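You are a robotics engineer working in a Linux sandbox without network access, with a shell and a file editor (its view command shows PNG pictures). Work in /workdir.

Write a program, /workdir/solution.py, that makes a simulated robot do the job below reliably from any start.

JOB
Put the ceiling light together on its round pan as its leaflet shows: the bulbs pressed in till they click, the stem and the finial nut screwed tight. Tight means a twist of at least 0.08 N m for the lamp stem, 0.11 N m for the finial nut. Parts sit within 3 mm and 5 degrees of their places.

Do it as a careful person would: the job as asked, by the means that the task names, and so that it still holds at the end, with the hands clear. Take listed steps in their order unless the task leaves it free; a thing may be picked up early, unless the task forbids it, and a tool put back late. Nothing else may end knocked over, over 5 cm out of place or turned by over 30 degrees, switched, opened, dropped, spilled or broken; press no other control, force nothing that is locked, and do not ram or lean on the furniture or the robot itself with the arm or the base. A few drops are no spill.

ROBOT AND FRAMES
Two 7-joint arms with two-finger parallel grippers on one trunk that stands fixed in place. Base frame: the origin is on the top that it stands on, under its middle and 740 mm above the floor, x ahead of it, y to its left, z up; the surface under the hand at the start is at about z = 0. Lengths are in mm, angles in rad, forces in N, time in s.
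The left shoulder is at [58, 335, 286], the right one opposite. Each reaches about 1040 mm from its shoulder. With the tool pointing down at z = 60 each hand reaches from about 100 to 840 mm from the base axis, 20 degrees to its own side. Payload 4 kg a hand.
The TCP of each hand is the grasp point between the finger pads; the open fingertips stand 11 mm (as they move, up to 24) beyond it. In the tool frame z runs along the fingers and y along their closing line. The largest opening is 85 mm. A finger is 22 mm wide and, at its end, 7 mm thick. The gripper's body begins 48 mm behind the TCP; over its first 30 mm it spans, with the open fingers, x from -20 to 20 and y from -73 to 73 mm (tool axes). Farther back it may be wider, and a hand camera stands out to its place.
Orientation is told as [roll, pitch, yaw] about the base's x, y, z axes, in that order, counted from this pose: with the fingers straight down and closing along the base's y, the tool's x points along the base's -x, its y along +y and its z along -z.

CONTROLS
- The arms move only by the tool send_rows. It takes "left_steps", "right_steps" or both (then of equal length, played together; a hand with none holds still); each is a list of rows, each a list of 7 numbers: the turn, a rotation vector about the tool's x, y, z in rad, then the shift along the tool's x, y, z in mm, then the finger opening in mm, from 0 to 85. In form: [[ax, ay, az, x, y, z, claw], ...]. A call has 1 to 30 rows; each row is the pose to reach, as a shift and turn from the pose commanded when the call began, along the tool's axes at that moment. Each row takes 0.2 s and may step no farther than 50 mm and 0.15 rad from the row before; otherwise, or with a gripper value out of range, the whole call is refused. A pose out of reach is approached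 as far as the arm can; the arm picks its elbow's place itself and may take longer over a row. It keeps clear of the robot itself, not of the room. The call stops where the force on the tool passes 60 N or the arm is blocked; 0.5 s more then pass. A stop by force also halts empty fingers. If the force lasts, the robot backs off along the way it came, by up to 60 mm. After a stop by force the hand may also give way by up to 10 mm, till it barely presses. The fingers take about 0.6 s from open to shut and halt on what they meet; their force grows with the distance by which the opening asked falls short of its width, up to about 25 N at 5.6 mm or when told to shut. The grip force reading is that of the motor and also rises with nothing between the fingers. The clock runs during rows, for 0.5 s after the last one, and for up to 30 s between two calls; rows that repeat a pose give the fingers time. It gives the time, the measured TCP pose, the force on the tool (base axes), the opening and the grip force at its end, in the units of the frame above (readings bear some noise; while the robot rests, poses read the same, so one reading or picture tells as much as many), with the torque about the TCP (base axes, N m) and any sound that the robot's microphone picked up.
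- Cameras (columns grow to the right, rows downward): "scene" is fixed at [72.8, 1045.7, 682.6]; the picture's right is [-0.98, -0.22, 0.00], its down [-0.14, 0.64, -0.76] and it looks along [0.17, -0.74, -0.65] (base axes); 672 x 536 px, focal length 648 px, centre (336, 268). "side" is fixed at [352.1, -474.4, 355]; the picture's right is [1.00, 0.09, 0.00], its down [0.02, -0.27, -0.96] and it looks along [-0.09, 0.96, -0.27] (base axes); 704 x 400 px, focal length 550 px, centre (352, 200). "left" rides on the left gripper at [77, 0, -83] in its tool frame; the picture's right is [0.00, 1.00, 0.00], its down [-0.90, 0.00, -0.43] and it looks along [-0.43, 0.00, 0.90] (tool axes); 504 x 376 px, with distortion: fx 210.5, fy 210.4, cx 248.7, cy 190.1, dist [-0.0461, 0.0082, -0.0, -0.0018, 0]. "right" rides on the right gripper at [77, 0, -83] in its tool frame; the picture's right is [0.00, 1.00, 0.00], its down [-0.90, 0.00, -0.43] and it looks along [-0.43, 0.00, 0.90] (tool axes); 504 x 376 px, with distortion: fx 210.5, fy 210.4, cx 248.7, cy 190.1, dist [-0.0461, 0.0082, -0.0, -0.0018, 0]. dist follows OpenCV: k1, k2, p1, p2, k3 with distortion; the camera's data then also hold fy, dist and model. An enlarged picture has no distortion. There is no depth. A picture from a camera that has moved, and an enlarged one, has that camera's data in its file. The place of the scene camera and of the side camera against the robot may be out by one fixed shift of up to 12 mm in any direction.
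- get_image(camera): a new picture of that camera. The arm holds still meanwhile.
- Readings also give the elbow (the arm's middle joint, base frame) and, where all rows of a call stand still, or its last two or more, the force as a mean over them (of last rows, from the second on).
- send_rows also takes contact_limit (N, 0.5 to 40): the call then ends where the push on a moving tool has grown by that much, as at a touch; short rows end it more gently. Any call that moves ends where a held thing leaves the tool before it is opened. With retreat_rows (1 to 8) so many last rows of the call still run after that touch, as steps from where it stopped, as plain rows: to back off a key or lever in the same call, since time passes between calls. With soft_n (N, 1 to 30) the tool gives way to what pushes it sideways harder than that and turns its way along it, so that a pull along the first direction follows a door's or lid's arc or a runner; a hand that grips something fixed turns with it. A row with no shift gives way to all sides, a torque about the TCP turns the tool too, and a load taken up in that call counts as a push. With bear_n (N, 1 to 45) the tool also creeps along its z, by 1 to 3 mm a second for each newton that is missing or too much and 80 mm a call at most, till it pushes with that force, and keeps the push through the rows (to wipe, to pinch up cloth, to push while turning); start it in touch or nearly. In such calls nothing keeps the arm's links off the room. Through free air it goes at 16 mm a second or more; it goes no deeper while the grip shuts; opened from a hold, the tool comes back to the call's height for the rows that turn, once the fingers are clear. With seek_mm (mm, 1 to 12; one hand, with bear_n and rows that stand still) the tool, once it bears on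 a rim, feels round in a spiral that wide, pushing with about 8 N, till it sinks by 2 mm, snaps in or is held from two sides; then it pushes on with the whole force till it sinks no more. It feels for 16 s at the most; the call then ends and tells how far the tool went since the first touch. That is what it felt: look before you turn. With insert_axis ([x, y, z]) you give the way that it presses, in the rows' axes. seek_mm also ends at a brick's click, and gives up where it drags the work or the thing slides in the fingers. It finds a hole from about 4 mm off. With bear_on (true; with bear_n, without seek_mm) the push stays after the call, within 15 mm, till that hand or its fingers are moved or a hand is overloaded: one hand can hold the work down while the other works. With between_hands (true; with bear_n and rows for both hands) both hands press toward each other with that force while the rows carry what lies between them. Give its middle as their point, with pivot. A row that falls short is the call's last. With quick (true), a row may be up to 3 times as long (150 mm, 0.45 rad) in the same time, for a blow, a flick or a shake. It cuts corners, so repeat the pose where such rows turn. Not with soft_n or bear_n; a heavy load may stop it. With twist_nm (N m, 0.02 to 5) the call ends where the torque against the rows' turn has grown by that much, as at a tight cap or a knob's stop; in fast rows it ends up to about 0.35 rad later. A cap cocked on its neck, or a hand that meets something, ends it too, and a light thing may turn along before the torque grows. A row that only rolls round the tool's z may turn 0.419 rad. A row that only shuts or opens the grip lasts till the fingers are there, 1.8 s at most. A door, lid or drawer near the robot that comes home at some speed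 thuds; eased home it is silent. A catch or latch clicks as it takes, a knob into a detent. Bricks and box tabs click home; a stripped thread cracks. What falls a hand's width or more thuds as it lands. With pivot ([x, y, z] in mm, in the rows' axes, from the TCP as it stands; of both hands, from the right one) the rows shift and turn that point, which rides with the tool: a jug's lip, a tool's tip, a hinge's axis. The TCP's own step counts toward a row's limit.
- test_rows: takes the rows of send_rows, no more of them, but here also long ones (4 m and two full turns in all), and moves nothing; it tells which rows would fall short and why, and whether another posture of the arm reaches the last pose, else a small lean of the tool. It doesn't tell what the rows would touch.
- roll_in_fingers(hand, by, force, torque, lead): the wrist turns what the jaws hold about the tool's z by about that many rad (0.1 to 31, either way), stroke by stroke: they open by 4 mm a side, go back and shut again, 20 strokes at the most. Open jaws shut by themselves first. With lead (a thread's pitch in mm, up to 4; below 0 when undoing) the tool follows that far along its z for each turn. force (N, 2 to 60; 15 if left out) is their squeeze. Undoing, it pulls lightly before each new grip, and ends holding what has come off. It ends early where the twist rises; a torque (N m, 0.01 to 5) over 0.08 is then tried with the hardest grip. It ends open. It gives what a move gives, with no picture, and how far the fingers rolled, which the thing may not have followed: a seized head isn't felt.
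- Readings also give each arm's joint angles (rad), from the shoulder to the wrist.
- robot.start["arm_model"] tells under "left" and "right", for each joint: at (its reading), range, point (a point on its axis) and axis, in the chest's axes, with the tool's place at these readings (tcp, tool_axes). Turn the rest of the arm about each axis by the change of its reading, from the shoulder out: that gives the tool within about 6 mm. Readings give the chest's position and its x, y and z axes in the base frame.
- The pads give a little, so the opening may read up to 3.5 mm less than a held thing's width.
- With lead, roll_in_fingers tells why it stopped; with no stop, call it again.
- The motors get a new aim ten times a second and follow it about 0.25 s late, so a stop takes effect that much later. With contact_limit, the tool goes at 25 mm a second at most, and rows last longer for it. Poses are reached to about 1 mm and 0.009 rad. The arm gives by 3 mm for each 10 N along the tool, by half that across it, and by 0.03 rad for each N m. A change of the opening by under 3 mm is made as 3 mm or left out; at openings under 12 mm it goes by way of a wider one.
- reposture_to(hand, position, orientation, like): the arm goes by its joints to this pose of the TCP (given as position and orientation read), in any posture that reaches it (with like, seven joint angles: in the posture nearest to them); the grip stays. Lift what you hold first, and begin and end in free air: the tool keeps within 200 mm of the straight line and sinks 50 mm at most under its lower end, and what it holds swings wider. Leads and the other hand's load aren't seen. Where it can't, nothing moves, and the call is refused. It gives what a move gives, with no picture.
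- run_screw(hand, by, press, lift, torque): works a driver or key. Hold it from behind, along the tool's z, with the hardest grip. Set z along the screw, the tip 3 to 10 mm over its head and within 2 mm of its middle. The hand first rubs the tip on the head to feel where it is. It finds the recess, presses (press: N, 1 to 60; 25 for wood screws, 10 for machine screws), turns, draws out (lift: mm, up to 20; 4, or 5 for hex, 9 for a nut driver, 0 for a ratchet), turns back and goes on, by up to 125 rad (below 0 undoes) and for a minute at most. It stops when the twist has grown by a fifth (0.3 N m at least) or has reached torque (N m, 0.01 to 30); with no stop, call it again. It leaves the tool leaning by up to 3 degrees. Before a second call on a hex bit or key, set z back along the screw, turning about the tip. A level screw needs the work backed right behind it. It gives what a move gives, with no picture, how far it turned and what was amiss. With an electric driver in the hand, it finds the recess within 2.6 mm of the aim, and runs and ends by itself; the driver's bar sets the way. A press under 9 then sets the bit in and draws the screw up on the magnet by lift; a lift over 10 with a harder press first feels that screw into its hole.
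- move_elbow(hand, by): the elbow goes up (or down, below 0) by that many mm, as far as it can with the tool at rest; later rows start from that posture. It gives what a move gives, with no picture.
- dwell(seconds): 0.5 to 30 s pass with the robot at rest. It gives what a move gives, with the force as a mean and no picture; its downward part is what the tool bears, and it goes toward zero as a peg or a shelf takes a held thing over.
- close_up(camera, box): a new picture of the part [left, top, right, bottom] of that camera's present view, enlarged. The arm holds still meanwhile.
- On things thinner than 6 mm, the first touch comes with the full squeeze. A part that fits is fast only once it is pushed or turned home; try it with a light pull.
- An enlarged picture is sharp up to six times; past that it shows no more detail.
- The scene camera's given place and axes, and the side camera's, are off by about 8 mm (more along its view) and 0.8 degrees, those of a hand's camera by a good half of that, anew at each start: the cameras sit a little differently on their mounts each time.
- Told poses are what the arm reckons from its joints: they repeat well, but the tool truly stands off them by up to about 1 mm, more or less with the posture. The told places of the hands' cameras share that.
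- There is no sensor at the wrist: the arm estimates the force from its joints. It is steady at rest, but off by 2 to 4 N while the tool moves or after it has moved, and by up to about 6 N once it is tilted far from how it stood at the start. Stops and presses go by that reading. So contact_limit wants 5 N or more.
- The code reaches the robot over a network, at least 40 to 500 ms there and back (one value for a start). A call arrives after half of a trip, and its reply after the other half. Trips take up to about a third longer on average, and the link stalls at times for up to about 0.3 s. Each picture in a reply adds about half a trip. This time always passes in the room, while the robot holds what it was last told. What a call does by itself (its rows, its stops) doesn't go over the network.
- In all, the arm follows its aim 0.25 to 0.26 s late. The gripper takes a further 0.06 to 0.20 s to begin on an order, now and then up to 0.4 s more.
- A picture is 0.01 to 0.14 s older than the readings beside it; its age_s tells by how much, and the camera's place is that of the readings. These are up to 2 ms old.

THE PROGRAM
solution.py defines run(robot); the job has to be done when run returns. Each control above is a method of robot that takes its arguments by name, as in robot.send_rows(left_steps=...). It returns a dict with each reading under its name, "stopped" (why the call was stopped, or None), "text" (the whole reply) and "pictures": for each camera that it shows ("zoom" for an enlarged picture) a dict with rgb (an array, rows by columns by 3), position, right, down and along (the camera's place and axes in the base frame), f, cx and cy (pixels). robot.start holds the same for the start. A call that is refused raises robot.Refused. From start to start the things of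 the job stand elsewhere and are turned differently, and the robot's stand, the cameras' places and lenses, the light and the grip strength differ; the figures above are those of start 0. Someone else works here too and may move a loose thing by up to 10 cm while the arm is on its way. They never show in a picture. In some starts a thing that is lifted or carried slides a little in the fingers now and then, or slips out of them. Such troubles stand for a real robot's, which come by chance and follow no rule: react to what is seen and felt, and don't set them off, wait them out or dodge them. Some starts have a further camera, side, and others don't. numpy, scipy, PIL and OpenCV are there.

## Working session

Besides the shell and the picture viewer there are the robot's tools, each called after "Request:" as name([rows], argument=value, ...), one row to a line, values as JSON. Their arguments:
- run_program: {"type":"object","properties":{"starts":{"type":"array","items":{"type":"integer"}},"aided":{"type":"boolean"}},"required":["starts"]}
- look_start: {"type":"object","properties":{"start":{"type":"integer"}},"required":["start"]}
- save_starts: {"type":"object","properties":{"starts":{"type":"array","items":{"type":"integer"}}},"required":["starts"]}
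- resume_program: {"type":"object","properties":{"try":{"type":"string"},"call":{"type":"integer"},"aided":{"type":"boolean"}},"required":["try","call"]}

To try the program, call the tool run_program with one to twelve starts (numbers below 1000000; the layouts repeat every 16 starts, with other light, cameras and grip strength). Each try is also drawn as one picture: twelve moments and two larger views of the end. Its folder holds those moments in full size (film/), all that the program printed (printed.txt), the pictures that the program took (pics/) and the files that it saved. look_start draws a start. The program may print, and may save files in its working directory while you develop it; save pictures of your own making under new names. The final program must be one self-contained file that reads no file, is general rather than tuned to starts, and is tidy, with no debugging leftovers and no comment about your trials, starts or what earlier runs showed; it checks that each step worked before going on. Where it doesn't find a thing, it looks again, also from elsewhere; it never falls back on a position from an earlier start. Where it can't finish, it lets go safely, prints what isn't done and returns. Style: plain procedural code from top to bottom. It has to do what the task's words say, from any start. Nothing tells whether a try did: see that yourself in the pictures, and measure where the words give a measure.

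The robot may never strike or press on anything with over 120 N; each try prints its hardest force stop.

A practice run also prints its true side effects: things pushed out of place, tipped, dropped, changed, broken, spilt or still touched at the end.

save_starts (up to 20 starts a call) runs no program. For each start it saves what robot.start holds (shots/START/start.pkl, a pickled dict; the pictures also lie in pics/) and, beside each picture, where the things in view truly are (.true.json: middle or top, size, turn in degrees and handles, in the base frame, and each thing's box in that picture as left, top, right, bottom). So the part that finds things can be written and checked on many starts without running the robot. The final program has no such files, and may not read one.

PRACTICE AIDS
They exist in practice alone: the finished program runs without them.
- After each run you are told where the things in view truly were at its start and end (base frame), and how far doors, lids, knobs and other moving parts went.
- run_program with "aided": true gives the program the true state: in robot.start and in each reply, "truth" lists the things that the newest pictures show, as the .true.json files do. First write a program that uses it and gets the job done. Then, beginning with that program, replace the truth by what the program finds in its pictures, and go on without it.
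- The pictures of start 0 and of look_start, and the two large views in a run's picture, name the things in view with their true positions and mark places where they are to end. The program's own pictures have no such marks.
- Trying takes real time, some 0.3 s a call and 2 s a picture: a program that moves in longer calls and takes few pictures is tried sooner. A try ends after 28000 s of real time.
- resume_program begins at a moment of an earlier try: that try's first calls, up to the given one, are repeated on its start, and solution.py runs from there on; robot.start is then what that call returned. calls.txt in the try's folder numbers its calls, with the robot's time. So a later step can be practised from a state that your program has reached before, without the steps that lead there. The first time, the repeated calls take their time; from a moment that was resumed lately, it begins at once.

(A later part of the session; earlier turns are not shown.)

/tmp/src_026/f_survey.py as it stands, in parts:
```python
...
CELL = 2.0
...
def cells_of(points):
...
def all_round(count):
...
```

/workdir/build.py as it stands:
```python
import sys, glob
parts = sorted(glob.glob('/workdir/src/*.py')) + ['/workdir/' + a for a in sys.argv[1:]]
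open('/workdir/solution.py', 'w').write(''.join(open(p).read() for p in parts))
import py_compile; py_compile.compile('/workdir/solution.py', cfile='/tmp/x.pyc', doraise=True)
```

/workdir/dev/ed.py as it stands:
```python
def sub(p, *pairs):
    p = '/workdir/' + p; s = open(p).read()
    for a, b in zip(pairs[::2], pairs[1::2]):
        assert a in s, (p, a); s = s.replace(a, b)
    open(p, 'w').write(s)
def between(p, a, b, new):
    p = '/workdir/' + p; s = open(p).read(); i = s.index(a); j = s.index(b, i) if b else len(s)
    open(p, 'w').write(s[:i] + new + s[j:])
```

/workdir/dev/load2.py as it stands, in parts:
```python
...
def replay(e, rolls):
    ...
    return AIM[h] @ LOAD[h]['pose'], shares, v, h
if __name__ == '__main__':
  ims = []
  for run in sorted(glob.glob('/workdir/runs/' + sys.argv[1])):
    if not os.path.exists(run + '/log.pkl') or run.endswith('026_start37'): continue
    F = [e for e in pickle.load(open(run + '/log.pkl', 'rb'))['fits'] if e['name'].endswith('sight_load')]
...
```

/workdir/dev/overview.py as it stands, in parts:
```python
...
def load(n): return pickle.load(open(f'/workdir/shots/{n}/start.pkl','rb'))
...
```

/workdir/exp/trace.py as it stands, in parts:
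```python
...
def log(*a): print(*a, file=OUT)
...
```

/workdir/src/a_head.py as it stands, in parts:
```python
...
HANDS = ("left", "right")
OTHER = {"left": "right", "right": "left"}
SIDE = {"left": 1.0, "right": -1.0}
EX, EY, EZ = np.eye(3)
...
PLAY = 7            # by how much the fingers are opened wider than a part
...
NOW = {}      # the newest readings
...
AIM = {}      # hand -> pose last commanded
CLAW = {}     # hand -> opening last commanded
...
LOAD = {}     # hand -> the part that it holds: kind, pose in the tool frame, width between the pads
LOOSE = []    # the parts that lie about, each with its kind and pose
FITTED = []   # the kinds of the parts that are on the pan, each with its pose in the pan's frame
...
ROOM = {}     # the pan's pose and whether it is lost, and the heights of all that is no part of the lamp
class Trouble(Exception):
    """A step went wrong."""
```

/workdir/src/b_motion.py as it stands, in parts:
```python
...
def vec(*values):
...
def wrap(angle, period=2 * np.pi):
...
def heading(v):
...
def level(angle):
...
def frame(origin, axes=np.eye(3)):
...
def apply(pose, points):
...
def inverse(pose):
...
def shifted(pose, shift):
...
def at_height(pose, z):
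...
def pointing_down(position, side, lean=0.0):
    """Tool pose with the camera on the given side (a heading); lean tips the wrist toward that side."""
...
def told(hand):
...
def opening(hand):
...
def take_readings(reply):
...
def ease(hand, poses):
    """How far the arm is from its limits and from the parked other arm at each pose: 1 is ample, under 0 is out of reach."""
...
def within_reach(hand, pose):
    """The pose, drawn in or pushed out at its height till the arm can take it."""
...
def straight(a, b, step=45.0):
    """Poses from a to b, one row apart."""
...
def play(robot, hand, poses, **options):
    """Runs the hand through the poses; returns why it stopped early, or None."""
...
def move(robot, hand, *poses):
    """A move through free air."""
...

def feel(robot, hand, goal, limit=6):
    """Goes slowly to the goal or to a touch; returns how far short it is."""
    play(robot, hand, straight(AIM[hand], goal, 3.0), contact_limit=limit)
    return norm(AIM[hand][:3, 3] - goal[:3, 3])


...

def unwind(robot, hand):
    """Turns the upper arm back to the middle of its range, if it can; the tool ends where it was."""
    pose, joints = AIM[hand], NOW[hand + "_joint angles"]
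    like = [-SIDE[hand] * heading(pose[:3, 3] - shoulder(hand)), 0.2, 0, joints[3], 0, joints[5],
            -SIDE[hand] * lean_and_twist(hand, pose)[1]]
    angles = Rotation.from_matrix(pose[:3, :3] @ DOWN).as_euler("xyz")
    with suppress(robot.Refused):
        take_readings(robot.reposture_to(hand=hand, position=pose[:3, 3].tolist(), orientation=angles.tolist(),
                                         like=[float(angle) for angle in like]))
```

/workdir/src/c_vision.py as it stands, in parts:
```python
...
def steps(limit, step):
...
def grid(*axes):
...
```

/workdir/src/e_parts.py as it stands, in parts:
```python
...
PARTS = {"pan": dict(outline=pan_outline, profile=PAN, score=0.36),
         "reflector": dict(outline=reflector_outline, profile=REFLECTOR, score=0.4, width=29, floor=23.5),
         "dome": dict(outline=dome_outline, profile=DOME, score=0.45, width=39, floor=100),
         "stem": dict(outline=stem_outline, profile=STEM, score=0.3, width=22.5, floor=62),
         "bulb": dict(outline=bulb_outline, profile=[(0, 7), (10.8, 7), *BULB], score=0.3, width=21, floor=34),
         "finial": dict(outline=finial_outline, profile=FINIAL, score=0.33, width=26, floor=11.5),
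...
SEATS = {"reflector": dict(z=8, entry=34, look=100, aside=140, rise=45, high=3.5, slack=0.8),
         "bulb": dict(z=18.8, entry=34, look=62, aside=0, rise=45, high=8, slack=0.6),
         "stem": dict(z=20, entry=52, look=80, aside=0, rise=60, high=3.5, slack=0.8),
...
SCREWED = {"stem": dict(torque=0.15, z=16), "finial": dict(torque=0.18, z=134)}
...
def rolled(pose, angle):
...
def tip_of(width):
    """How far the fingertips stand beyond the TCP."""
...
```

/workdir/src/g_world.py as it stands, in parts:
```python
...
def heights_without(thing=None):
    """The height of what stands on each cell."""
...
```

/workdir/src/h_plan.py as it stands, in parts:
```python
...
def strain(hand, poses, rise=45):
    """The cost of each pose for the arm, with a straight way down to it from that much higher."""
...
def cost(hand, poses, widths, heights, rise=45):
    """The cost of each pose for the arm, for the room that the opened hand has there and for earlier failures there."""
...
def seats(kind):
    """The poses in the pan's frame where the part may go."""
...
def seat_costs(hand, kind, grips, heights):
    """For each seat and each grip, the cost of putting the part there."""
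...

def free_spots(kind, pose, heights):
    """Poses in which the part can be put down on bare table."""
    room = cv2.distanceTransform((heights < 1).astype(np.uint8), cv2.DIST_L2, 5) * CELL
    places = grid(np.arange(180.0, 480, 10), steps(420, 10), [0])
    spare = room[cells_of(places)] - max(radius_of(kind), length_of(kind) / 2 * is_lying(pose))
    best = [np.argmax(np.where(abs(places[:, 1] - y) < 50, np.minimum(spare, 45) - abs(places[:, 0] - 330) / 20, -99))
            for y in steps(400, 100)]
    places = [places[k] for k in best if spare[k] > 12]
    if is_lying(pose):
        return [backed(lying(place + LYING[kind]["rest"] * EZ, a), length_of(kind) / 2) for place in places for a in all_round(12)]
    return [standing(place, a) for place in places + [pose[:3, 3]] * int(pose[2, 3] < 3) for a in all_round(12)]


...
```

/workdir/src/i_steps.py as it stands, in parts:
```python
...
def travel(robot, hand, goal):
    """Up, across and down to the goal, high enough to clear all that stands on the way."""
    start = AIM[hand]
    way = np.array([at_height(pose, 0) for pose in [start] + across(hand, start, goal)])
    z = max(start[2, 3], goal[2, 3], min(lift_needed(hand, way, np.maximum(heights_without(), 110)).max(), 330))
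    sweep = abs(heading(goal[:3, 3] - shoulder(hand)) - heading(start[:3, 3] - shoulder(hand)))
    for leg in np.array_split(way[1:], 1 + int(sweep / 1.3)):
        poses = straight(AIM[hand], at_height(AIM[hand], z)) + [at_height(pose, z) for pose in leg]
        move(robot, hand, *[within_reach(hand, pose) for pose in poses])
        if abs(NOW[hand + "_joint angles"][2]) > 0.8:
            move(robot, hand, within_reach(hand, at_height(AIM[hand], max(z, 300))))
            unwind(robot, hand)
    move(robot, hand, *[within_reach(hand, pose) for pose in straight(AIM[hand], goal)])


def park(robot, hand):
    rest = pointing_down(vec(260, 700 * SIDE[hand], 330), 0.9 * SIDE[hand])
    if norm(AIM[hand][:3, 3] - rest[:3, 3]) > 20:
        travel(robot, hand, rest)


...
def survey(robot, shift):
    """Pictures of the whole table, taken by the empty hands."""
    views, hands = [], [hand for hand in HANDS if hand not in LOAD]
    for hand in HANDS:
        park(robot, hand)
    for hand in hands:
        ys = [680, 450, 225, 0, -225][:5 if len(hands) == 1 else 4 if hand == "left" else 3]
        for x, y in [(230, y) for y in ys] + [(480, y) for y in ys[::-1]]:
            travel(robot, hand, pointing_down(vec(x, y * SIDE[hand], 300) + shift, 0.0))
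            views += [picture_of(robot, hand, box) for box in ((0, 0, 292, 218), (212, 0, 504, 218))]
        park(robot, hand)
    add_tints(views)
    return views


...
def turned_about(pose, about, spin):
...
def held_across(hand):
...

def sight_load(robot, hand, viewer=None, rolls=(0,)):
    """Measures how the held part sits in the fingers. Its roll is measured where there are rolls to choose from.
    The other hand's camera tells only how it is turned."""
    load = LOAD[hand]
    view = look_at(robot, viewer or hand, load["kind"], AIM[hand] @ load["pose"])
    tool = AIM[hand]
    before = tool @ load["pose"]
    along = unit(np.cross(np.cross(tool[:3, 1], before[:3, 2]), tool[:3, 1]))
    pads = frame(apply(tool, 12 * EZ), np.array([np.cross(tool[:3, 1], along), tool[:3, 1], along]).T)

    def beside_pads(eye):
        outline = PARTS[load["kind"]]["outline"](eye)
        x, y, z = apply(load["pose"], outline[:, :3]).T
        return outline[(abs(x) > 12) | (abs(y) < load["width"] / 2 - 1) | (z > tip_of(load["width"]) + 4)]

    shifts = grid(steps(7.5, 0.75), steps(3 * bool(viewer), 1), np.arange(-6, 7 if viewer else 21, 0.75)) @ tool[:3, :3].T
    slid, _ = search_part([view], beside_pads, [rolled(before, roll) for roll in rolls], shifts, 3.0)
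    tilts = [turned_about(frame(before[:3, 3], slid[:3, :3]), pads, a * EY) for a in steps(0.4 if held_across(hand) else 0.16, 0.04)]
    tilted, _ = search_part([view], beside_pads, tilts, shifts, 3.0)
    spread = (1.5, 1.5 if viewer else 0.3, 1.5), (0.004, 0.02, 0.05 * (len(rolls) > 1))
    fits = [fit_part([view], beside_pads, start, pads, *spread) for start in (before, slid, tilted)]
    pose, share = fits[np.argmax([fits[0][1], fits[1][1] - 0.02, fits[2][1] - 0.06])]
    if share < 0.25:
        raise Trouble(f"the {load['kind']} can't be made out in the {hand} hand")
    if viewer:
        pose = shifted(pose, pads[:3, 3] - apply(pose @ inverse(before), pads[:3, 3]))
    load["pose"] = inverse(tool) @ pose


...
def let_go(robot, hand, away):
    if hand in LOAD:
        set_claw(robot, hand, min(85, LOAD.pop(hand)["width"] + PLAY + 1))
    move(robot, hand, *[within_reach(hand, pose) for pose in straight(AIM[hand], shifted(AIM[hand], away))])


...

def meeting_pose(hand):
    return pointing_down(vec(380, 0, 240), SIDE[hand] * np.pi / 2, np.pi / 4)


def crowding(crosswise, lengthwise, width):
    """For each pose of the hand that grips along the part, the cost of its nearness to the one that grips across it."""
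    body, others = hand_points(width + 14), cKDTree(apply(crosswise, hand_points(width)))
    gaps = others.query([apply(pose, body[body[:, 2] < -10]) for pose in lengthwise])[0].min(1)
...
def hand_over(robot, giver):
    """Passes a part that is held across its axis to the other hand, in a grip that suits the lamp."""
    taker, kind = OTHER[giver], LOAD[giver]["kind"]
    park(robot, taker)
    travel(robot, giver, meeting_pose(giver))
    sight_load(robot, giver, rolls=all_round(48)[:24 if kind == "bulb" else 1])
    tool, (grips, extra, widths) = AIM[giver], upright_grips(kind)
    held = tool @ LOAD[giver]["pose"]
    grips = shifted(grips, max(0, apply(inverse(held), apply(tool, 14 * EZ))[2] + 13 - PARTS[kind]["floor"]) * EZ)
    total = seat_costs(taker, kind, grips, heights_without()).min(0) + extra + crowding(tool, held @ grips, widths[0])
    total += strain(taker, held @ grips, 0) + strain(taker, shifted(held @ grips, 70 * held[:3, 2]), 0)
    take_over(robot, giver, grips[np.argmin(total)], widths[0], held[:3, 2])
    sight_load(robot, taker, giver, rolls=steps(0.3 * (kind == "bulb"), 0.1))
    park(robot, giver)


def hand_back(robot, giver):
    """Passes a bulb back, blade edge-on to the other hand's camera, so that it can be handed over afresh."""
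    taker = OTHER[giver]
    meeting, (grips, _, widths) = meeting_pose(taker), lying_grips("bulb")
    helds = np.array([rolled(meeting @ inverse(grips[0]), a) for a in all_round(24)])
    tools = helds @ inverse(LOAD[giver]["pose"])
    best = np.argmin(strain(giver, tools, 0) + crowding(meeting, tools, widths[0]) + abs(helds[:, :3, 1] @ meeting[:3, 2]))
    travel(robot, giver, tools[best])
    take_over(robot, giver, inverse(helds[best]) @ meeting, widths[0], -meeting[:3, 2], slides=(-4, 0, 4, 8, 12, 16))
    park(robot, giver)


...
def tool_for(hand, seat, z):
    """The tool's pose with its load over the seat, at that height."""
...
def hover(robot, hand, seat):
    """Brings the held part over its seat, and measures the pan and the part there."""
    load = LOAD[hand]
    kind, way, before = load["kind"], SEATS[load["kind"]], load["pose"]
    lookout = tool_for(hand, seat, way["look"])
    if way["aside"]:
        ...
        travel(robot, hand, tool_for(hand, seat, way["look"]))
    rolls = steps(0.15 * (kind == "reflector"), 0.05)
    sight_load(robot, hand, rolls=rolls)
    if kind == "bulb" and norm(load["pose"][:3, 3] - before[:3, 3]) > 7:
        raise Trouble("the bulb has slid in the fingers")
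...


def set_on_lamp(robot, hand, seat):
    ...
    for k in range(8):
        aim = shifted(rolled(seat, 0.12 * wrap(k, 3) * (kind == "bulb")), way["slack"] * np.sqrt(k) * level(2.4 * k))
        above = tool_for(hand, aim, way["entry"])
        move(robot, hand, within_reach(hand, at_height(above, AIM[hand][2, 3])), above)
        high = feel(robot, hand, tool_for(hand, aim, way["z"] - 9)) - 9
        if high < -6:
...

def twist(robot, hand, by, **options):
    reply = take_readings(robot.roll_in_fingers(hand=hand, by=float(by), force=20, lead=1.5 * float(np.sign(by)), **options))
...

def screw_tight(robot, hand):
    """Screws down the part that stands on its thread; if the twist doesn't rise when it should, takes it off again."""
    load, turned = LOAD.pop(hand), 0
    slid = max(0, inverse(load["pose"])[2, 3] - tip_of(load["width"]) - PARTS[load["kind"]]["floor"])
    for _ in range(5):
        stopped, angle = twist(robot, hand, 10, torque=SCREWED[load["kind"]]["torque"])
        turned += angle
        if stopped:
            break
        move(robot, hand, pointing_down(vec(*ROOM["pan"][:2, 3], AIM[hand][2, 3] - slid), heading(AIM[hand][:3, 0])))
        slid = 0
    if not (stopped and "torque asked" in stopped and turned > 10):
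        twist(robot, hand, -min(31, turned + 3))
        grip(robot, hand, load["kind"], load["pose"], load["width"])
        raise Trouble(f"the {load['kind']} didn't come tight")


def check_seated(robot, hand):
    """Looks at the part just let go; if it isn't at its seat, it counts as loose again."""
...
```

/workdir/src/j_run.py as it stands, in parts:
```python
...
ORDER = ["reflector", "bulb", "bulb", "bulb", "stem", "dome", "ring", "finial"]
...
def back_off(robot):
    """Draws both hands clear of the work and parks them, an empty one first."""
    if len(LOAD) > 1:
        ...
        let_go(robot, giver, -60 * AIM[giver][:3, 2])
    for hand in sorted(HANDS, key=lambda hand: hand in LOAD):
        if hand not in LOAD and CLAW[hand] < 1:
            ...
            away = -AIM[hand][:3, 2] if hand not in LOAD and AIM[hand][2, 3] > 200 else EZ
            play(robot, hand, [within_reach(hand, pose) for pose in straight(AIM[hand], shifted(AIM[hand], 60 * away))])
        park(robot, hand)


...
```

```bash
cd /workdir; python3 - <<'E'
exec(open('dev/ed.py').read())
sub('src/i_steps.py', """    tilts = [turned_about(frame(before[:3, 3], slid[:3, :3]), pads, a * EY) for a in steps(0.4 if held_across(hand) else 0.16, 0.04)]
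""", """    before = frame(before[:3, 3], slid[:3, :3])
    tilts = [turned_about(before, pads, a * EY) for a in steps(0.4 if held_across(hand) else 0.16, 0.04)]
""")
E
cat > dev/load3.py <<'E'
exec(open('/workdir/dev/load2.py').read().split("if __name__")[0])
# bulbs: roll by giver (new code) and by viewer over the full range, against the logged one
def roll_between(a, b): return np.degrees(wrap(heading((inverse(a) @ b)[:3, 0]), np.pi))
for run in sorted(glob.glob('/workdir/runs/' + sys.argv[1])):
    if not os.path.exists(run + '/log.pkl') or run.endswith('026_start37'): continue
    F = [e for e in pickle.load(open(run + '/log.pkl', 'rb'))['fits'] if e['name'].endswith('sight_load')]
    calls = {}
    for e in F: calls.setdefault(e['name'][:4], []).append(e)
    for name, tri in calls.items():
        e = tri[int(np.argmax([t['share'] - d for t, d in zip(tri, (0, .02, .06))]))]
        own = e['hand'] in e['load']; L = e['load'][e['hand'] if own else OTHER[e['hand']]]
        if L['kind'] != 'bulb' or (own and abs(L['pose'][2, 2]) > .6): continue
        pose, shares, v, h = replay(e, all_round(48)[:24])
        eye = apply(inverse(pose), v['camera'][:3, 3])
        print(run[-11:], name, 'giver ' if own else 'viewer', 'old', round(e['share'], 2), 'new', shares, 'roll diff', round(roll_between(e['pose'], pose), 1), 'seen from', round(np.degrees(wrap(heading(eye), np.pi))), flush=True)
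E
(python3 dev/load3.py "027*" > /tmp/l3a.txt &  python3 dev/load3.py "026*" > /tmp/l3b.txt; wait); cat /tmp/l3a.txt /tmp/l3b.txt
```

```text
027_start48 f131 giver  old 0.72 new [np.float64(0.72), np.float64(0.72), np.float64(0.72)] roll diff -0.0 seen from -19
027_start48 f142 viewer old 0.75 new [np.float64(0.77), np.float64(0.74), np.float64(0.74)] roll diff 0.1 seen from -18
027_start48 f172 giver  old 0.88 new [np.float64(0.89), np.float64(0.88), np.float64(0.88)] roll diff 0.0 seen from 8
027_start48 f183 viewer old 0.79 new [np.float64(0.79), np.float64(0.79), np.float64(0.79)] roll diff 0.0 seen from 8
027_start48 f242 giver  old 0.75 new [np.float64(0.76), np.float64(0.75), np.float64(0.75)] roll diff -0.0 seen from -13
027_start48 f253 viewer old 0.76 new [np.float64(0.75), np.float64(0.76), np.float64(0.76)] roll diff 0.0 seen from -13
027_start48 f308 giver  old 0.82 new [np.float64(0.84), np.float64(0.84), np.float64(0.85)] roll diff -0.2 seen from 6
027_start48 f319 viewer old 0.79 new [np.float64(0.79), np.float64(0.79), np.float64(0.78)] roll diff -0.0 seen from 6
027_start48 f366 giver  old 0.73 new [np.float64(0.42), np.float64(0.73), np.float64(0.73)] roll diff 0.0 seen from -9
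027_start48 f377 viewer old 0.81 new [np.float64(0.8), np.float64(0.8), np.float64(0.8)] roll diff 0.2 seen from -10
027_start52 f134 giver  old 0.79 new [np.float64(0.79), np.float64(0.79), np.float64(0.79)] roll diff -0.1 seen from -12
027_start52 f146 viewer old 0.79 new [np.float64(0.56), np.float64(0.79), np.float64(0.78)] roll diff -0.0 seen from -11
027_start52 f177 giver  old 0.89 new [np.float64(0.89), np.float64(0.89), np.float64(0.89)] roll diff 0.0 seen from -4
027_start52 f188 viewer old 0.78 new [np.float64(0.76), np.float64(0.79), np.float64(0.78)] roll diff -0.0 seen from -2
027_start52 f235 giver  old 0.78 new [np.float64(0.77), np.float64(0.78), np.float64(0.76)] roll diff -0.0 seen from -16
027_start52 f246 viewer old 0.77 new [np.float64(0.77), np.float64(0.77), np.float64(0.77)] roll diff 0.1 seen from -13
027_start52 f272 giver  old 0.74 new [np.float64(0.75), np.float64(0.74), np.float64(0.74)] roll diff 0.3 seen from 13
027_start52 f283 viewer old 0.92 new [np.float64(0.92), np.float64(0.92), np.float64(0.92)] roll diff 0.0 seen from 13
027_start53 f232 giver  old 0.84 new [np.float64(0.85), np.float64(0.84), np.float64(0.84)] roll diff 0.1 seen from 27
027_start53 f244 viewer old 0.81 new [np.float64(0.32), np.float64(0.79), np.float64(0.79)] roll diff 0.0 seen from 25
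027_start53 f278 giver  old 0.92 new [np.float64(0.92), np.float64(0.92), np.float64(0.92)] roll diff 0.0 seen from 0
027_start53 f289 viewer old 0.7 new [np.float64(0.42), np.float64(0.69), np.float64(0.69)] roll diff -0.0 seen from 0
027_start53 f334 giver  old 0.77 new [np.float64(0.78), np.float64(0.77), np.float64(0.77)] roll diff 0.1 seen from 30
027_start53 f345 viewer old 0.7 new [np.float64(0.53), np.float64(0.7), np.float64(0.7)] roll diff -0.0 seen from 27
027_start53 f462 giver  old 0.78 new [np.float64(0.78), np.float64(0.78), np.float64(0.78)] roll diff -0.0 seen from 9
027_start53 f473 viewer old 0.74 new [np.float64(0.74), np.float64(0.77), np.float64(0.77)] roll diff -0.1 seen from 10
027_start53 f527 giver  old 0.89 new [np.float64(0.89), np.float64(0.88), np.float64(0.88)] roll diff 0.0 seen from 0
027_start53 f538 viewer old 0.75 new [np.float64(0.75), np.float64(0.76), np.float64(0.76)] roll diff 0.0 seen from 0
027_start58 f137 giver  old 0.75 new [np.float64(0.69), np.float64(0.67), np.float64(0.67)] roll diff 88.6 seen from 2
027_start58 f149 viewer old 0.62 new [np.float64(0.77), np.float64(0.78), np.float64(0.78)] roll diff 74.6 seen from 2
027_start58 f180 giver  old 0.66 new [np.float64(0.67), np.float64(0.66), np.float64(0.7)] roll diff -0.0 seen from -76
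027_start58 f191 viewer old 0.71 new [np.float64(0.72), np.float64(0.73), np.float64(0.72)] roll diff -0.2 seen from -75
027_start58 f218 giver  old 0.76 new [np.float64(0.75), np.float64(0.76), np.float64(0.76)] roll diff -0.0 seen from -19
027_start58 f229 viewer old 0.86 new [np.float64(0.84), np.float64(0.84), np.float64(0.84)] roll diff 0.0 seen from -19
027_start58 f281 giver  old 0.72 new [np.float64(0.69), np.float64(0.69), np.float64(0.69)] roll diff -78.4 seen from -12
027_start58 f292 viewer old 0.63 new [np.float64(0.65), np.float64(0.65), np.float64(0.65)] roll diff -81.5 seen from -9
027_start58 f350 giver  old 0.72 new [np.float64(0.73), np.float64(0.72), np.float64(0.71)] roll diff -0.1 seen from 78
027_start58 f361 viewer old 0.73 new [np.float64(0.7), np.float64(0.71), np.float64(0.7)] roll diff 0.6 seen from 74
026_start32 f129 giver  old 0.75 new [np.float64(0.76), np.float64(0.76), np.float64(0.76)] roll diff 0.0 seen from -21
026_start32 f140 viewer old 0.75 new [np.float64(0.73), np.float64(0.74), np.float64(0.74)] roll diff 0.0 seen from -19
026_start32 f163 viewer old 0.78 new [np.float64(0.79), np.float64(0.79), np.float64(0.78)] roll diff 0.3 seen from 53
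026_start32 f214 giver  old 0.72 new [np.float64(0.74), np.float64(0.73), np.float64(0.73)] roll diff -0.0 seen from 15
026_start32 f225 viewer old 0.79 new [np.float64(0.81), np.float64(0.81), np.float64(0.81)] roll diff -0.0 seen from 13
026_start32 f366 giver  old 0.79 new [np.float64(0.8), np.float64(0.8), np.float64(0.8)] roll diff 0.0 seen from -9
026_start32 f377 viewer old 0.86 new [np.float64(0.54), np.float64(0.84), np.float64(0.84)] roll diff 0.0 seen from -9
026_start32 f402 viewer old 0.73 new [np.float64(0.51), np.float64(0.87), np.float64(0.88)] roll diff -74.7 seen from -36
026_start32 f428 viewer old 0.53 new [np.float64(0.38), np.float64(0.59), np.float64(0.59)] roll diff 0.4 seen from 4
026_start32 f531 giver  old 0.84 new [np.float64(0.76), np.float64(0.8), np.float64(0.8)] roll diff -4.8 seen from -81
026_start32 f542 viewer old 0.76 new [np.float64(0.79), np.float64(0.79), np.float64(0.77)] roll diff 0.5 seen from 89
026_start32 f566 viewer old 0.86 new [np.float64(0.53), np.float64(0.85), np.float64(0.85)] roll diff -0.0 seen from 60
026_start33 f128 giver  old 0.72 new [np.float64(0.71), np.float64(0.72), np.float64(0.72)] roll diff -0.1 seen from -13
026_start33 f139 viewer old 0.65 new [np.float64(0.69), np.float64(0.69), np.float64(0.69)] roll diff -0.1 seen from -14
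026_start33 f187 giver  old 0.76 new [np.float64(0.76), np.float64(0.75), np.float64(0.75)] roll diff -0.0 seen from 45
026_start33 f198 viewer old 0.69 new [np.float64(0.7), np.float64(0.71), np.float64(0.71)] roll diff 0.0 seen from 43
026_start33 f242 giver  old 0.82 new [np.float64(0.83), np.float64(0.82), np.float64(0.82)] roll diff -0.9 seen from -83
026_start33 f253 viewer old 0.75 new [np.float64(0.75), np.float64(0.73), np.float64(0.73)] roll diff 0.1 seen from -85
026_start34 f135 giver  old 0.7 new [np.float64(0.71), np.float64(0.71), np.float64(0.71)] roll diff -0.0 seen from -19
026_start34 f147 viewer old 0.82 new [np.float64(0.81), np.float64(0.83), np.float64(0.83)] roll diff 0.2 seen from -19
026_start34 f178 giver  old 0.8 new [np.float64(0.79), np.float64(0.81), np.float64(0.81)] roll diff 0.0 seen from -20
026_start34 f189 viewer old 0.8 new [np.float64(0.35), np.float64(0.79), np.float64(0.79)] roll diff -0.0 seen from -20
026_start34 f220 giver  old 0.7 new [np.float64(0.69), np.float64(0.72), np.float64(0.72)] roll diff -0.0 seen from -18
026_start34 f231 viewer old 0.81 new [np.float64(0.32), np.float64(0.8), np.float64(0.79)] roll diff 0.1 seen from -18
026_start35 f126 giver  old 0.78 new [np.float64(0.78), np.float64(0.78), np.float64(0.78)] roll diff -0.0 seen from 0
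026_start35 f139 viewer old 0.81 new [np.float64(0.8), np.float64(0.82), np.float64(0.82)] roll diff 0.0 seen from 1
026_start35 f191 giver  old 0.7 new [np.float64(0.7), np.float64(0.7), np.float64(0.7)] roll diff 0.0 seen from 8
026_start35 f202 viewer old 0.81 new [np.float64(0.81), np.float64(0.84), np.float64(0.84)] roll diff -0.1 seen from 9
026_start35 f247 giver  old 0.68 new [np.float64(0.71), np.float64(0.68), np.float64(0.69)] roll diff 0.0 seen from 11
026_start35 f258 viewer old 0.79 new [np.float64(0.79), np.float64(0.79), np.float64(0.79)] roll diff -0.0 seen from 9
026_start38 f156 giver  old 0.74 new [np.float64(0.76), np.float64(0.76), np.float64(0.76)] roll diff -0.0 seen from -11
026_start38 f168 viewer old 0.84 new [np.float64(0.65), np.float64(0.83), np.float64(0.84)] roll diff -0.1 seen from -12
026_start38 f201 giver  old 0.75 new [np.float64(0.75), np.float64(0.75), np.float64(0.75)] roll diff 0.0 seen from 6
026_start38 f212 viewer old 0.83 new [np.float64(0.46), np.float64(0.82), np.float64(0.82)] roll diff -0.0 seen from 6
026_start38 f264 giver  old 0.68 new [np.float64(0.71), np.float64(0.71), np.float64(0.71)] roll diff -0.1 seen from -12
026_start38 f275 viewer old 0.79 new [np.float64(0.82), np.float64(0.81), np.float64(0.81)] roll diff 0.0 seen from -12
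026_start39 f212 giver  old 0.76 new [np.float64(0.79), np.float64(0.74), np.float64(0.74)] roll diff 0.0 seen from -28
026_start39 f224 viewer old 0.8 new [np.float64(0.78), np.float64(0.77), np.float64(0.77)] roll diff 0.1 seen from -27
026_start39 f257 giver  old 0.81 new [np.float64(0.82), np.float64(0.82), np.float64(0.82)] roll diff -0.0 seen from 20
026_start39 f268 viewer old 0.84 new [np.float64(0.83), np.float64(0.85), np.float64(0.85)] roll diff -0.1 seen from 21
026_start39 f330 giver  old 0.73 new [np.float64(0.73), np.float64(0.76), np.float64(0.73)] roll diff -0.0 seen from 31
026_start39 f341 viewer old 0.81 new [np.float64(0.8), np.float64(0.81), np.float64(0.81)] roll diff -0.0 seen from 31
026_start42 f149 giver  old 0.76 new [np.float64(0.73), np.float64(0.77), np.float64(0.77)] roll diff -0.0 seen from 2
026_start42 f161 viewer old 0.75 new [np.float64(0.75), np.float64(0.73), np.float64(0.73)] roll diff 0.1 seen from 1
026_start42 f185 viewer old 0.77 new [np.float64(0.77), np.float64(0.75), np.float64(0.76)] roll diff -0.0 seen from 36
026_start42 f215 giver  old 0.71 new [np.float64(0.73), np.float64(0.73), np.float64(0.73)] roll diff -0.0 seen from -21
026_start42 f226 viewer old 0.81 new [np.float64(0.81), np.float64(0.81), np.float64(0.81)] roll diff -0.0 seen from -20
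026_start42 f249 viewer old 0.85 new [np.float64(0.46), np.float64(0.85), np.float64(0.85)] roll diff -0.0 seen from 15
026_start42 f304 giver  old 0.72 new [np.float64(0.72), np.float64(0.72), np.float64(0.72)] roll diff -0.0 seen from -11
026_start42 f315 viewer old 0.8 new [np.float64(0.79), np.float64(0.78), np.float64(0.78)] roll diff 0.0 seen from -11
```

```bash
cd /workdir; cat dev/ed.py; python3 - <<'E'
exec(open('dev/ed.py').read())
I = 'src/i_steps.py'
# --- motion helpers
sub('src/b_motion.py', '''def feel(robot, hand, goal, limit=6):''', '''def way_to(hand, goal):
    """Poses on the straight way to the goal, each within the arm's reach."""
    return [within_reach(hand, pose) for pose in straight(AIM[hand], goal)]


def feel(robot, hand, goal, limit=6):''')
sub('src/b_motion.py', '''def unwind(robot, hand):
    """Turns the upper arm back to the middle of its range, if it can; the tool ends where it was."""
    pose, joints = AIM[hand], NOW[hand + "_joint angles"]
''', '''def unwind(robot, hand, z):
    """If the upper arm has wound itself far round, rises well above z and turns it back to the middle of its range."""
    if abs(NOW[hand + "_joint angles"][2]) < 0.8:
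        return
    play(robot, hand, way_to(hand, at_height(AIM[hand], max(z + 50, 300))))
    pose, joints = AIM[hand], NOW[hand + "_joint angles"]
''')
between(I, '''    for leg in np.array_split(way[1:], 1 + int(sweep / 1.3)):''', '''def park(''', '''    for leg in np.array_split(way[1:], 1 + int(sweep / 1.3)):
        unwind(robot, hand, z)
        move(robot, hand, *way_to(hand, at_height(AIM[hand], z)), *[within_reach(hand, at_height(pose, z)) for pose in leg])
    unwind(robot, hand, z)
    move(robot, hand, *way_to(hand, goal))


''')
sub(I, '''    move(robot, hand, *[within_reach(hand, pose) for pose in straight(AIM[hand], shifted(AIM[hand], away))])''',
       '''    move(robot, hand, *way_to(hand, shifted(AIM[hand], away)))''')
# --- sight_load picks its own rolls
sub(I, '''def sight_load(robot, hand, viewer=None, rolls=(0,)):
    """Measures how the held part sits in the fingers. Its roll is measured where there are rolls to choose from.
    The other hand's camera tells only how it is turned."""
    load = LOAD[hand]
''', '''def sight_load(robot, hand, viewer=None):
    """Measures how the held part sits in the fingers; the other hand's camera, as viewer, tells only how it is turned."""
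    load = LOAD[hand]
    blade_shows = load["kind"] == "bulb" and (viewer or held_across(hand))
    rolls = all_round(48)[:24] if blade_shows else steps(0.15 * (load["kind"] == "reflector"), 0.05)
''')
sub(I, '''    sight_load(robot, giver, rolls=all_round(48)[:24 if kind == "bulb" else 1])
''', '''    sight_load(robot, giver)
''')
sub(I, '''    sight_load(robot, taker, giver, rolls=steps(0.3 * (kind == "bulb"), 0.1))
''', '''    sight_load(robot, taker, giver)
    let_go(robot, giver, -40 * AIM[giver][:3, 2])
''')
sub(I, '''    rolls = steps(0.15 * (kind == "reflector"), 0.05)
    sight_load(robot, hand, rolls=rolls)
''', '''    sight_load(robot, hand)
''')
sub(I, '''        sight_load(robot, hand, rolls=rolls)
''', '''        sight_load(robot, hand)
''')
# --- meeting place
sub(I, '''def meeting_pose(hand):
    return pointing_down(vec(380, 0, 240), SIDE[hand] * np.pi / 2, np.pi / 4)
''', '''def meeting_pose(hand):
    """A pose for the hand that grips across the part: low over bare table, with room for the other hand opposite."""
    heights, places = heights_without(), grid(np.arange(280.0, 460, 20), steps(400, 20), [80, 120, 170, 240])
    poses = {arm: np.array([pointing_down(place, SIDE[arm] * np.pi / 2, np.pi / 4) for place in places]) for arm in HANDS}
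    total = sum(cost(arm, poses[arm], 70, heights, 70) for arm in HANDS) + places[:, 2] / 100
    return poses[hand][np.argmin(total - np.minimum(room_around(heights, places), 80) / 30)]
''')
sub(I, '''    total = seat_costs(taker, kind, grips, heights_without()).min(0) + extra + crowding(tool, held @ grips, widths[0])
    total += strain(taker, held @ grips, 0) + strain(taker, shifted(held @ grips, 70 * held[:3, 2]), 0)
''', '''    heights = heights_without()
    total = seat_costs(taker, kind, grips, heights).min(0) + extra + crowding(tool, held @ grips, widths[0])
    total += sum(cost(taker, shifted(held @ grips, back * held[:3, 2]), widths[0] + PLAY, heights, 0) for back in (0, 70))
''')
sub(I, '''    best = np.argmin(strain(giver, tools, 0) + crowding(meeting, tools, widths[0]) + abs(helds[:, :3, 1] @ meeting[:3, 2]))
''', '''    total = cost(giver, tools, widths[0], heights_without(), 0) + crowding(meeting, tools, widths[0])
    best = np.argmin(total + abs(helds[:, :3, 1] @ meeting[:3, 2]))
''')
sub('src/h_plan.py', '''def free_spots(kind, pose, heights):
    """Poses in which the part can be put down on bare table."""
    room = cv2.distanceTransform((heights < 1).astype(np.uint8), cv2.DIST_L2, 5) * CELL
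    places = grid(np.arange(180.0, 480, 10), steps(420, 10), [0])
    spare = room[cells_of(places)] - max(''', '''def room_around(heights, places):
    """How far the bare table reaches around each place."""
    return cv2.distanceTransform((heights < 1).astype(np.uint8), cv2.DIST_L2, 5)[cells_of(places)] * CELL


def free_spots(kind, pose, heights):
    """Poses in which the part can be put down on bare table."""
    places = grid(np.arange(180.0, 480, 10), steps(420, 10), [0])
    spare = room_around(heights, places) - max(''')
# --- bulb retries
sub(I, '''        aim = shifted(rolled(seat, 0.12 * wrap(k, 3) * (kind == "bulb")), way["slack"] * np.sqrt(k) * level(2.4 * k))
''', '''        aim = shifted(seat, way["slack"] * np.sqrt(k) * level(2.4 * k))
''')
sub(I, '''tool_for(hand, aim, way["z"] - 9)) - 9''', '''tool_for(hand, aim, way["z"] - 9), 11 if kind == "bulb" else 6) - 9''')
sub('src/e_parts.py', '''rise=45, high=8, slack=0.6)''', '''rise=45, high=7, slack=1.25)''')
# --- screwing
between(I, '''def twist(robot''', '''def check_seated''', '''def screw_tight(robot, hand):
    """Screws down the part that stands on its thread, till the twist rises to its torque after some turns."""
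    load, turned = LOAD.pop(hand), 0
    kind = load["kind"]
    slid = max(0, inverse(load["pose"])[2, 3] - tip_of(load["width"]) - PARTS[kind]["floor"])
    for _ in range(6):
        reply = take_readings(robot.roll_in_fingers(hand=hand, by=10.0, force=20, lead=1.5, torque=SCREWED[kind]["torque"]))
        AIM[hand], CLAW[hand], turned = told(hand), opening(hand), turned + reply["fingers rolled"]
        if "torque asked" in str(reply["stopped"]) and turned > 10:
            return
        move(robot, hand, pointing_down(vec(*ROOM["pan"][:2, 3], AIM[hand][2, 3] - slid), heading(AIM[hand][:3, 0])))
        slid = 0
    raise Trouble(f"the {kind} didn't come tight")


''')
J = 'src/j_run.py'
sub(J, '''    """Draws both hands clear of the work and parks them, an empty one first."""''', '''    """Draws both hands clear of the work and parks those that are empty."""''')
sub(J, '''    for hand in sorted(HANDS, key=lambda hand: hand in LOAD):''', '''    for hand in HANDS:''')
sub(J, '''            play(robot, hand, [within_reach(hand, pose) for pose in straight(AIM[hand], shifted(AIM[hand], 60 * away))])
        park(robot, hand)
''', '''            play(robot, hand, way_to(hand, shifted(AIM[hand], 60 * away)))
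        if hand not in LOAD:
            park(robot, hand)
''')
E
tail -22 src/b_motion.py
cat > dev/meet.py <<'E'
exec(open('/workdir/dev/env.py').read())
import time
for n in range(16):
    r, l = pickle.load(open(f'/tmp/world{n}.pkl', 'rb')); ROOM.update(r); s = ''
    for stage in (1, 7):
        kinds = ORDER[:stage]; FITTED[:] = [(k, seats(k)[0]) for k in kinds if k != 'bulb']
        LOOSE[:] = [t for t in l if t['kind'] not in kinds]
        t0 = time.time(); m = meeting_pose('left'); H = heights_without()
        s += f" {m[:3, 3]} room {room_around(H, m[:3, 3]):.0f} ease {[round(float(ease(h, meeting_pose(h)[None])[0]), 2) for h in HANDS]}"
    print(n, s, round(time.time() - t0, 1))
E
python3 dev/meet.py
```

```text
def sub(p, *pairs):
    p = '/workdir/' + p; s = open(p).read()
    for a, b in zip(pairs[::2], pairs[1::2]):
        assert a in s, (p, a); s = s.replace(a, b)
    open(p, 'w').write(s)
def between(p, a, b, new):
    p = '/workdir/' + p; s = open(p).read(); i = s.index(a); j = s.index(b, i) if b else len(s)
    open(p, 'w').write(s[:i] + new + s[j:])

def set_claw(robot, hand, width):
    """Opens or shuts the fingers; a change too small for the gripper is made by way of another opening."""
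    if 0.3 < abs(width - CLAW[hand]) < 3.5:
        set_claw(robot, hand, width + PLAY if width < 75 else width - PLAY)
    CLAW[hand] = width
    play(robot, hand, [AIM[hand]] * 2)
    return opening(hand)


def unwind(robot, hand, z):
    """If the upper arm has wound itself far round, rises well above z and turns it back to the middle of its range."""
    if abs(NOW[hand + "_joint angles"][2]) < 0.8:
        return
    play(robot, hand, way_to(hand, at_height(AIM[hand], max(z + 50, 300))))
    pose, joints = AIM[hand], NOW[hand + "_joint angles"]
    like = [-SIDE[hand] * heading(pose[:3, 3] - shoulder(hand)), 0.2, 0, joints[3], 0, joints[5],
            -SIDE[hand] * lean_and_twist(hand, pose)[1]]
    angles = Rotation.from_matrix(pose[:3, :3] @ DOWN).as_euler("xyz")
    with suppress(robot.Refused):
        take_readings(robot.reposture_to(hand=hand, position=pose[:3, 3].tolist(), orientation=angles.tolist(),
                                         like=[float(angle) for angle in like]))
0  [440.  60.  80.] room 80 ease [1.0, 0.74] [440.  60.  80.] room 80 ease [1.0, 0.74] 0.8
1  [ 440. -240.   80.] room 85 ease [0.58, 1.0] [440. 220.  80.] room 80 ease [1.0, 0.61] 0.8
2  [440. 240.  80.] room 86 ease [1.0, 0.58] [ 440. -240.   80.] room 84 ease [0.58, 1.0] 0.9
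3  [ 320. -260.  120.] room 85 ease [0.29, 1.0] [440. 240.  80.] room 83 ease [1.0, 0.58] 0.8
4  [440. 160.  80.] room 84 ease [1.0, 0.7] [440. 160.  80.] room 84 ease [1.0, 0.7] 0.8
5  [440. 140.  80.] room 44 ease [1.0, 0.7] [440. 100.  80.] room 94 ease [1.0, 0.7] 0.8
6  [ 440. -340.   80.] room 84 ease [0.46, 1.0] [440. 160.  80.] room 86 ease [1.0, 0.7] 0.8
7  [ 440. -240.   80.] room 85 ease [0.58, 1.0] [ 440. -240.   80.] room 85 ease [0.58, 1.0] 0.8
8  [440. 180. 170.] room 78 ease [1.0, 0.66] [440. 180.  80.] room 78 ease [1.0, 0.66] 0.9
9  [320.  80. 170.] room 81 ease [0.94, 0.54] [440.  60.  80.] room 84 ease [1.0, 0.74] 0.9
10  [440.  80.  80.] room 72 ease [1.0, 0.72] [440. 160.  80.] room 84 ease [1.0, 0.7] 0.9
11  [440. -20. 120.] room 73 ease [0.97, 1.0] [440. -40.  80.] room 76 ease [0.77, 0.97] 0.9
12  [ 320. -320.   80.] room 93 ease [0.23, 1.0] [440. 260.  80.] room 93 ease [1.0, 0.55] 0.9
13  [ 440. -340.   80.] room 82 ease [0.46, 1.0] [440. 160.  80.] room 86 ease [1.0, 0.7] 0.9
14  [440. -80.  80.] room 68 ease [0.72, 1.0] [440.   0.  80.] room 96 ease [0.86, 0.86] 0.9
15  [420.  40.  80.] room 78 ease [0.87, 0.66] [440.  60.  80.] room 89 ease [1.0, 0.74] 0.9
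```

```bash
cd /workdir; python3 build.py exp/trace.py && python3 -m pyflakes solution.py 2>/dev/null | head; wc -l solution.py; rm -rf /tmp/src_028; cp -r src /tmp/src_028
```

```text
1530 solution.py
```

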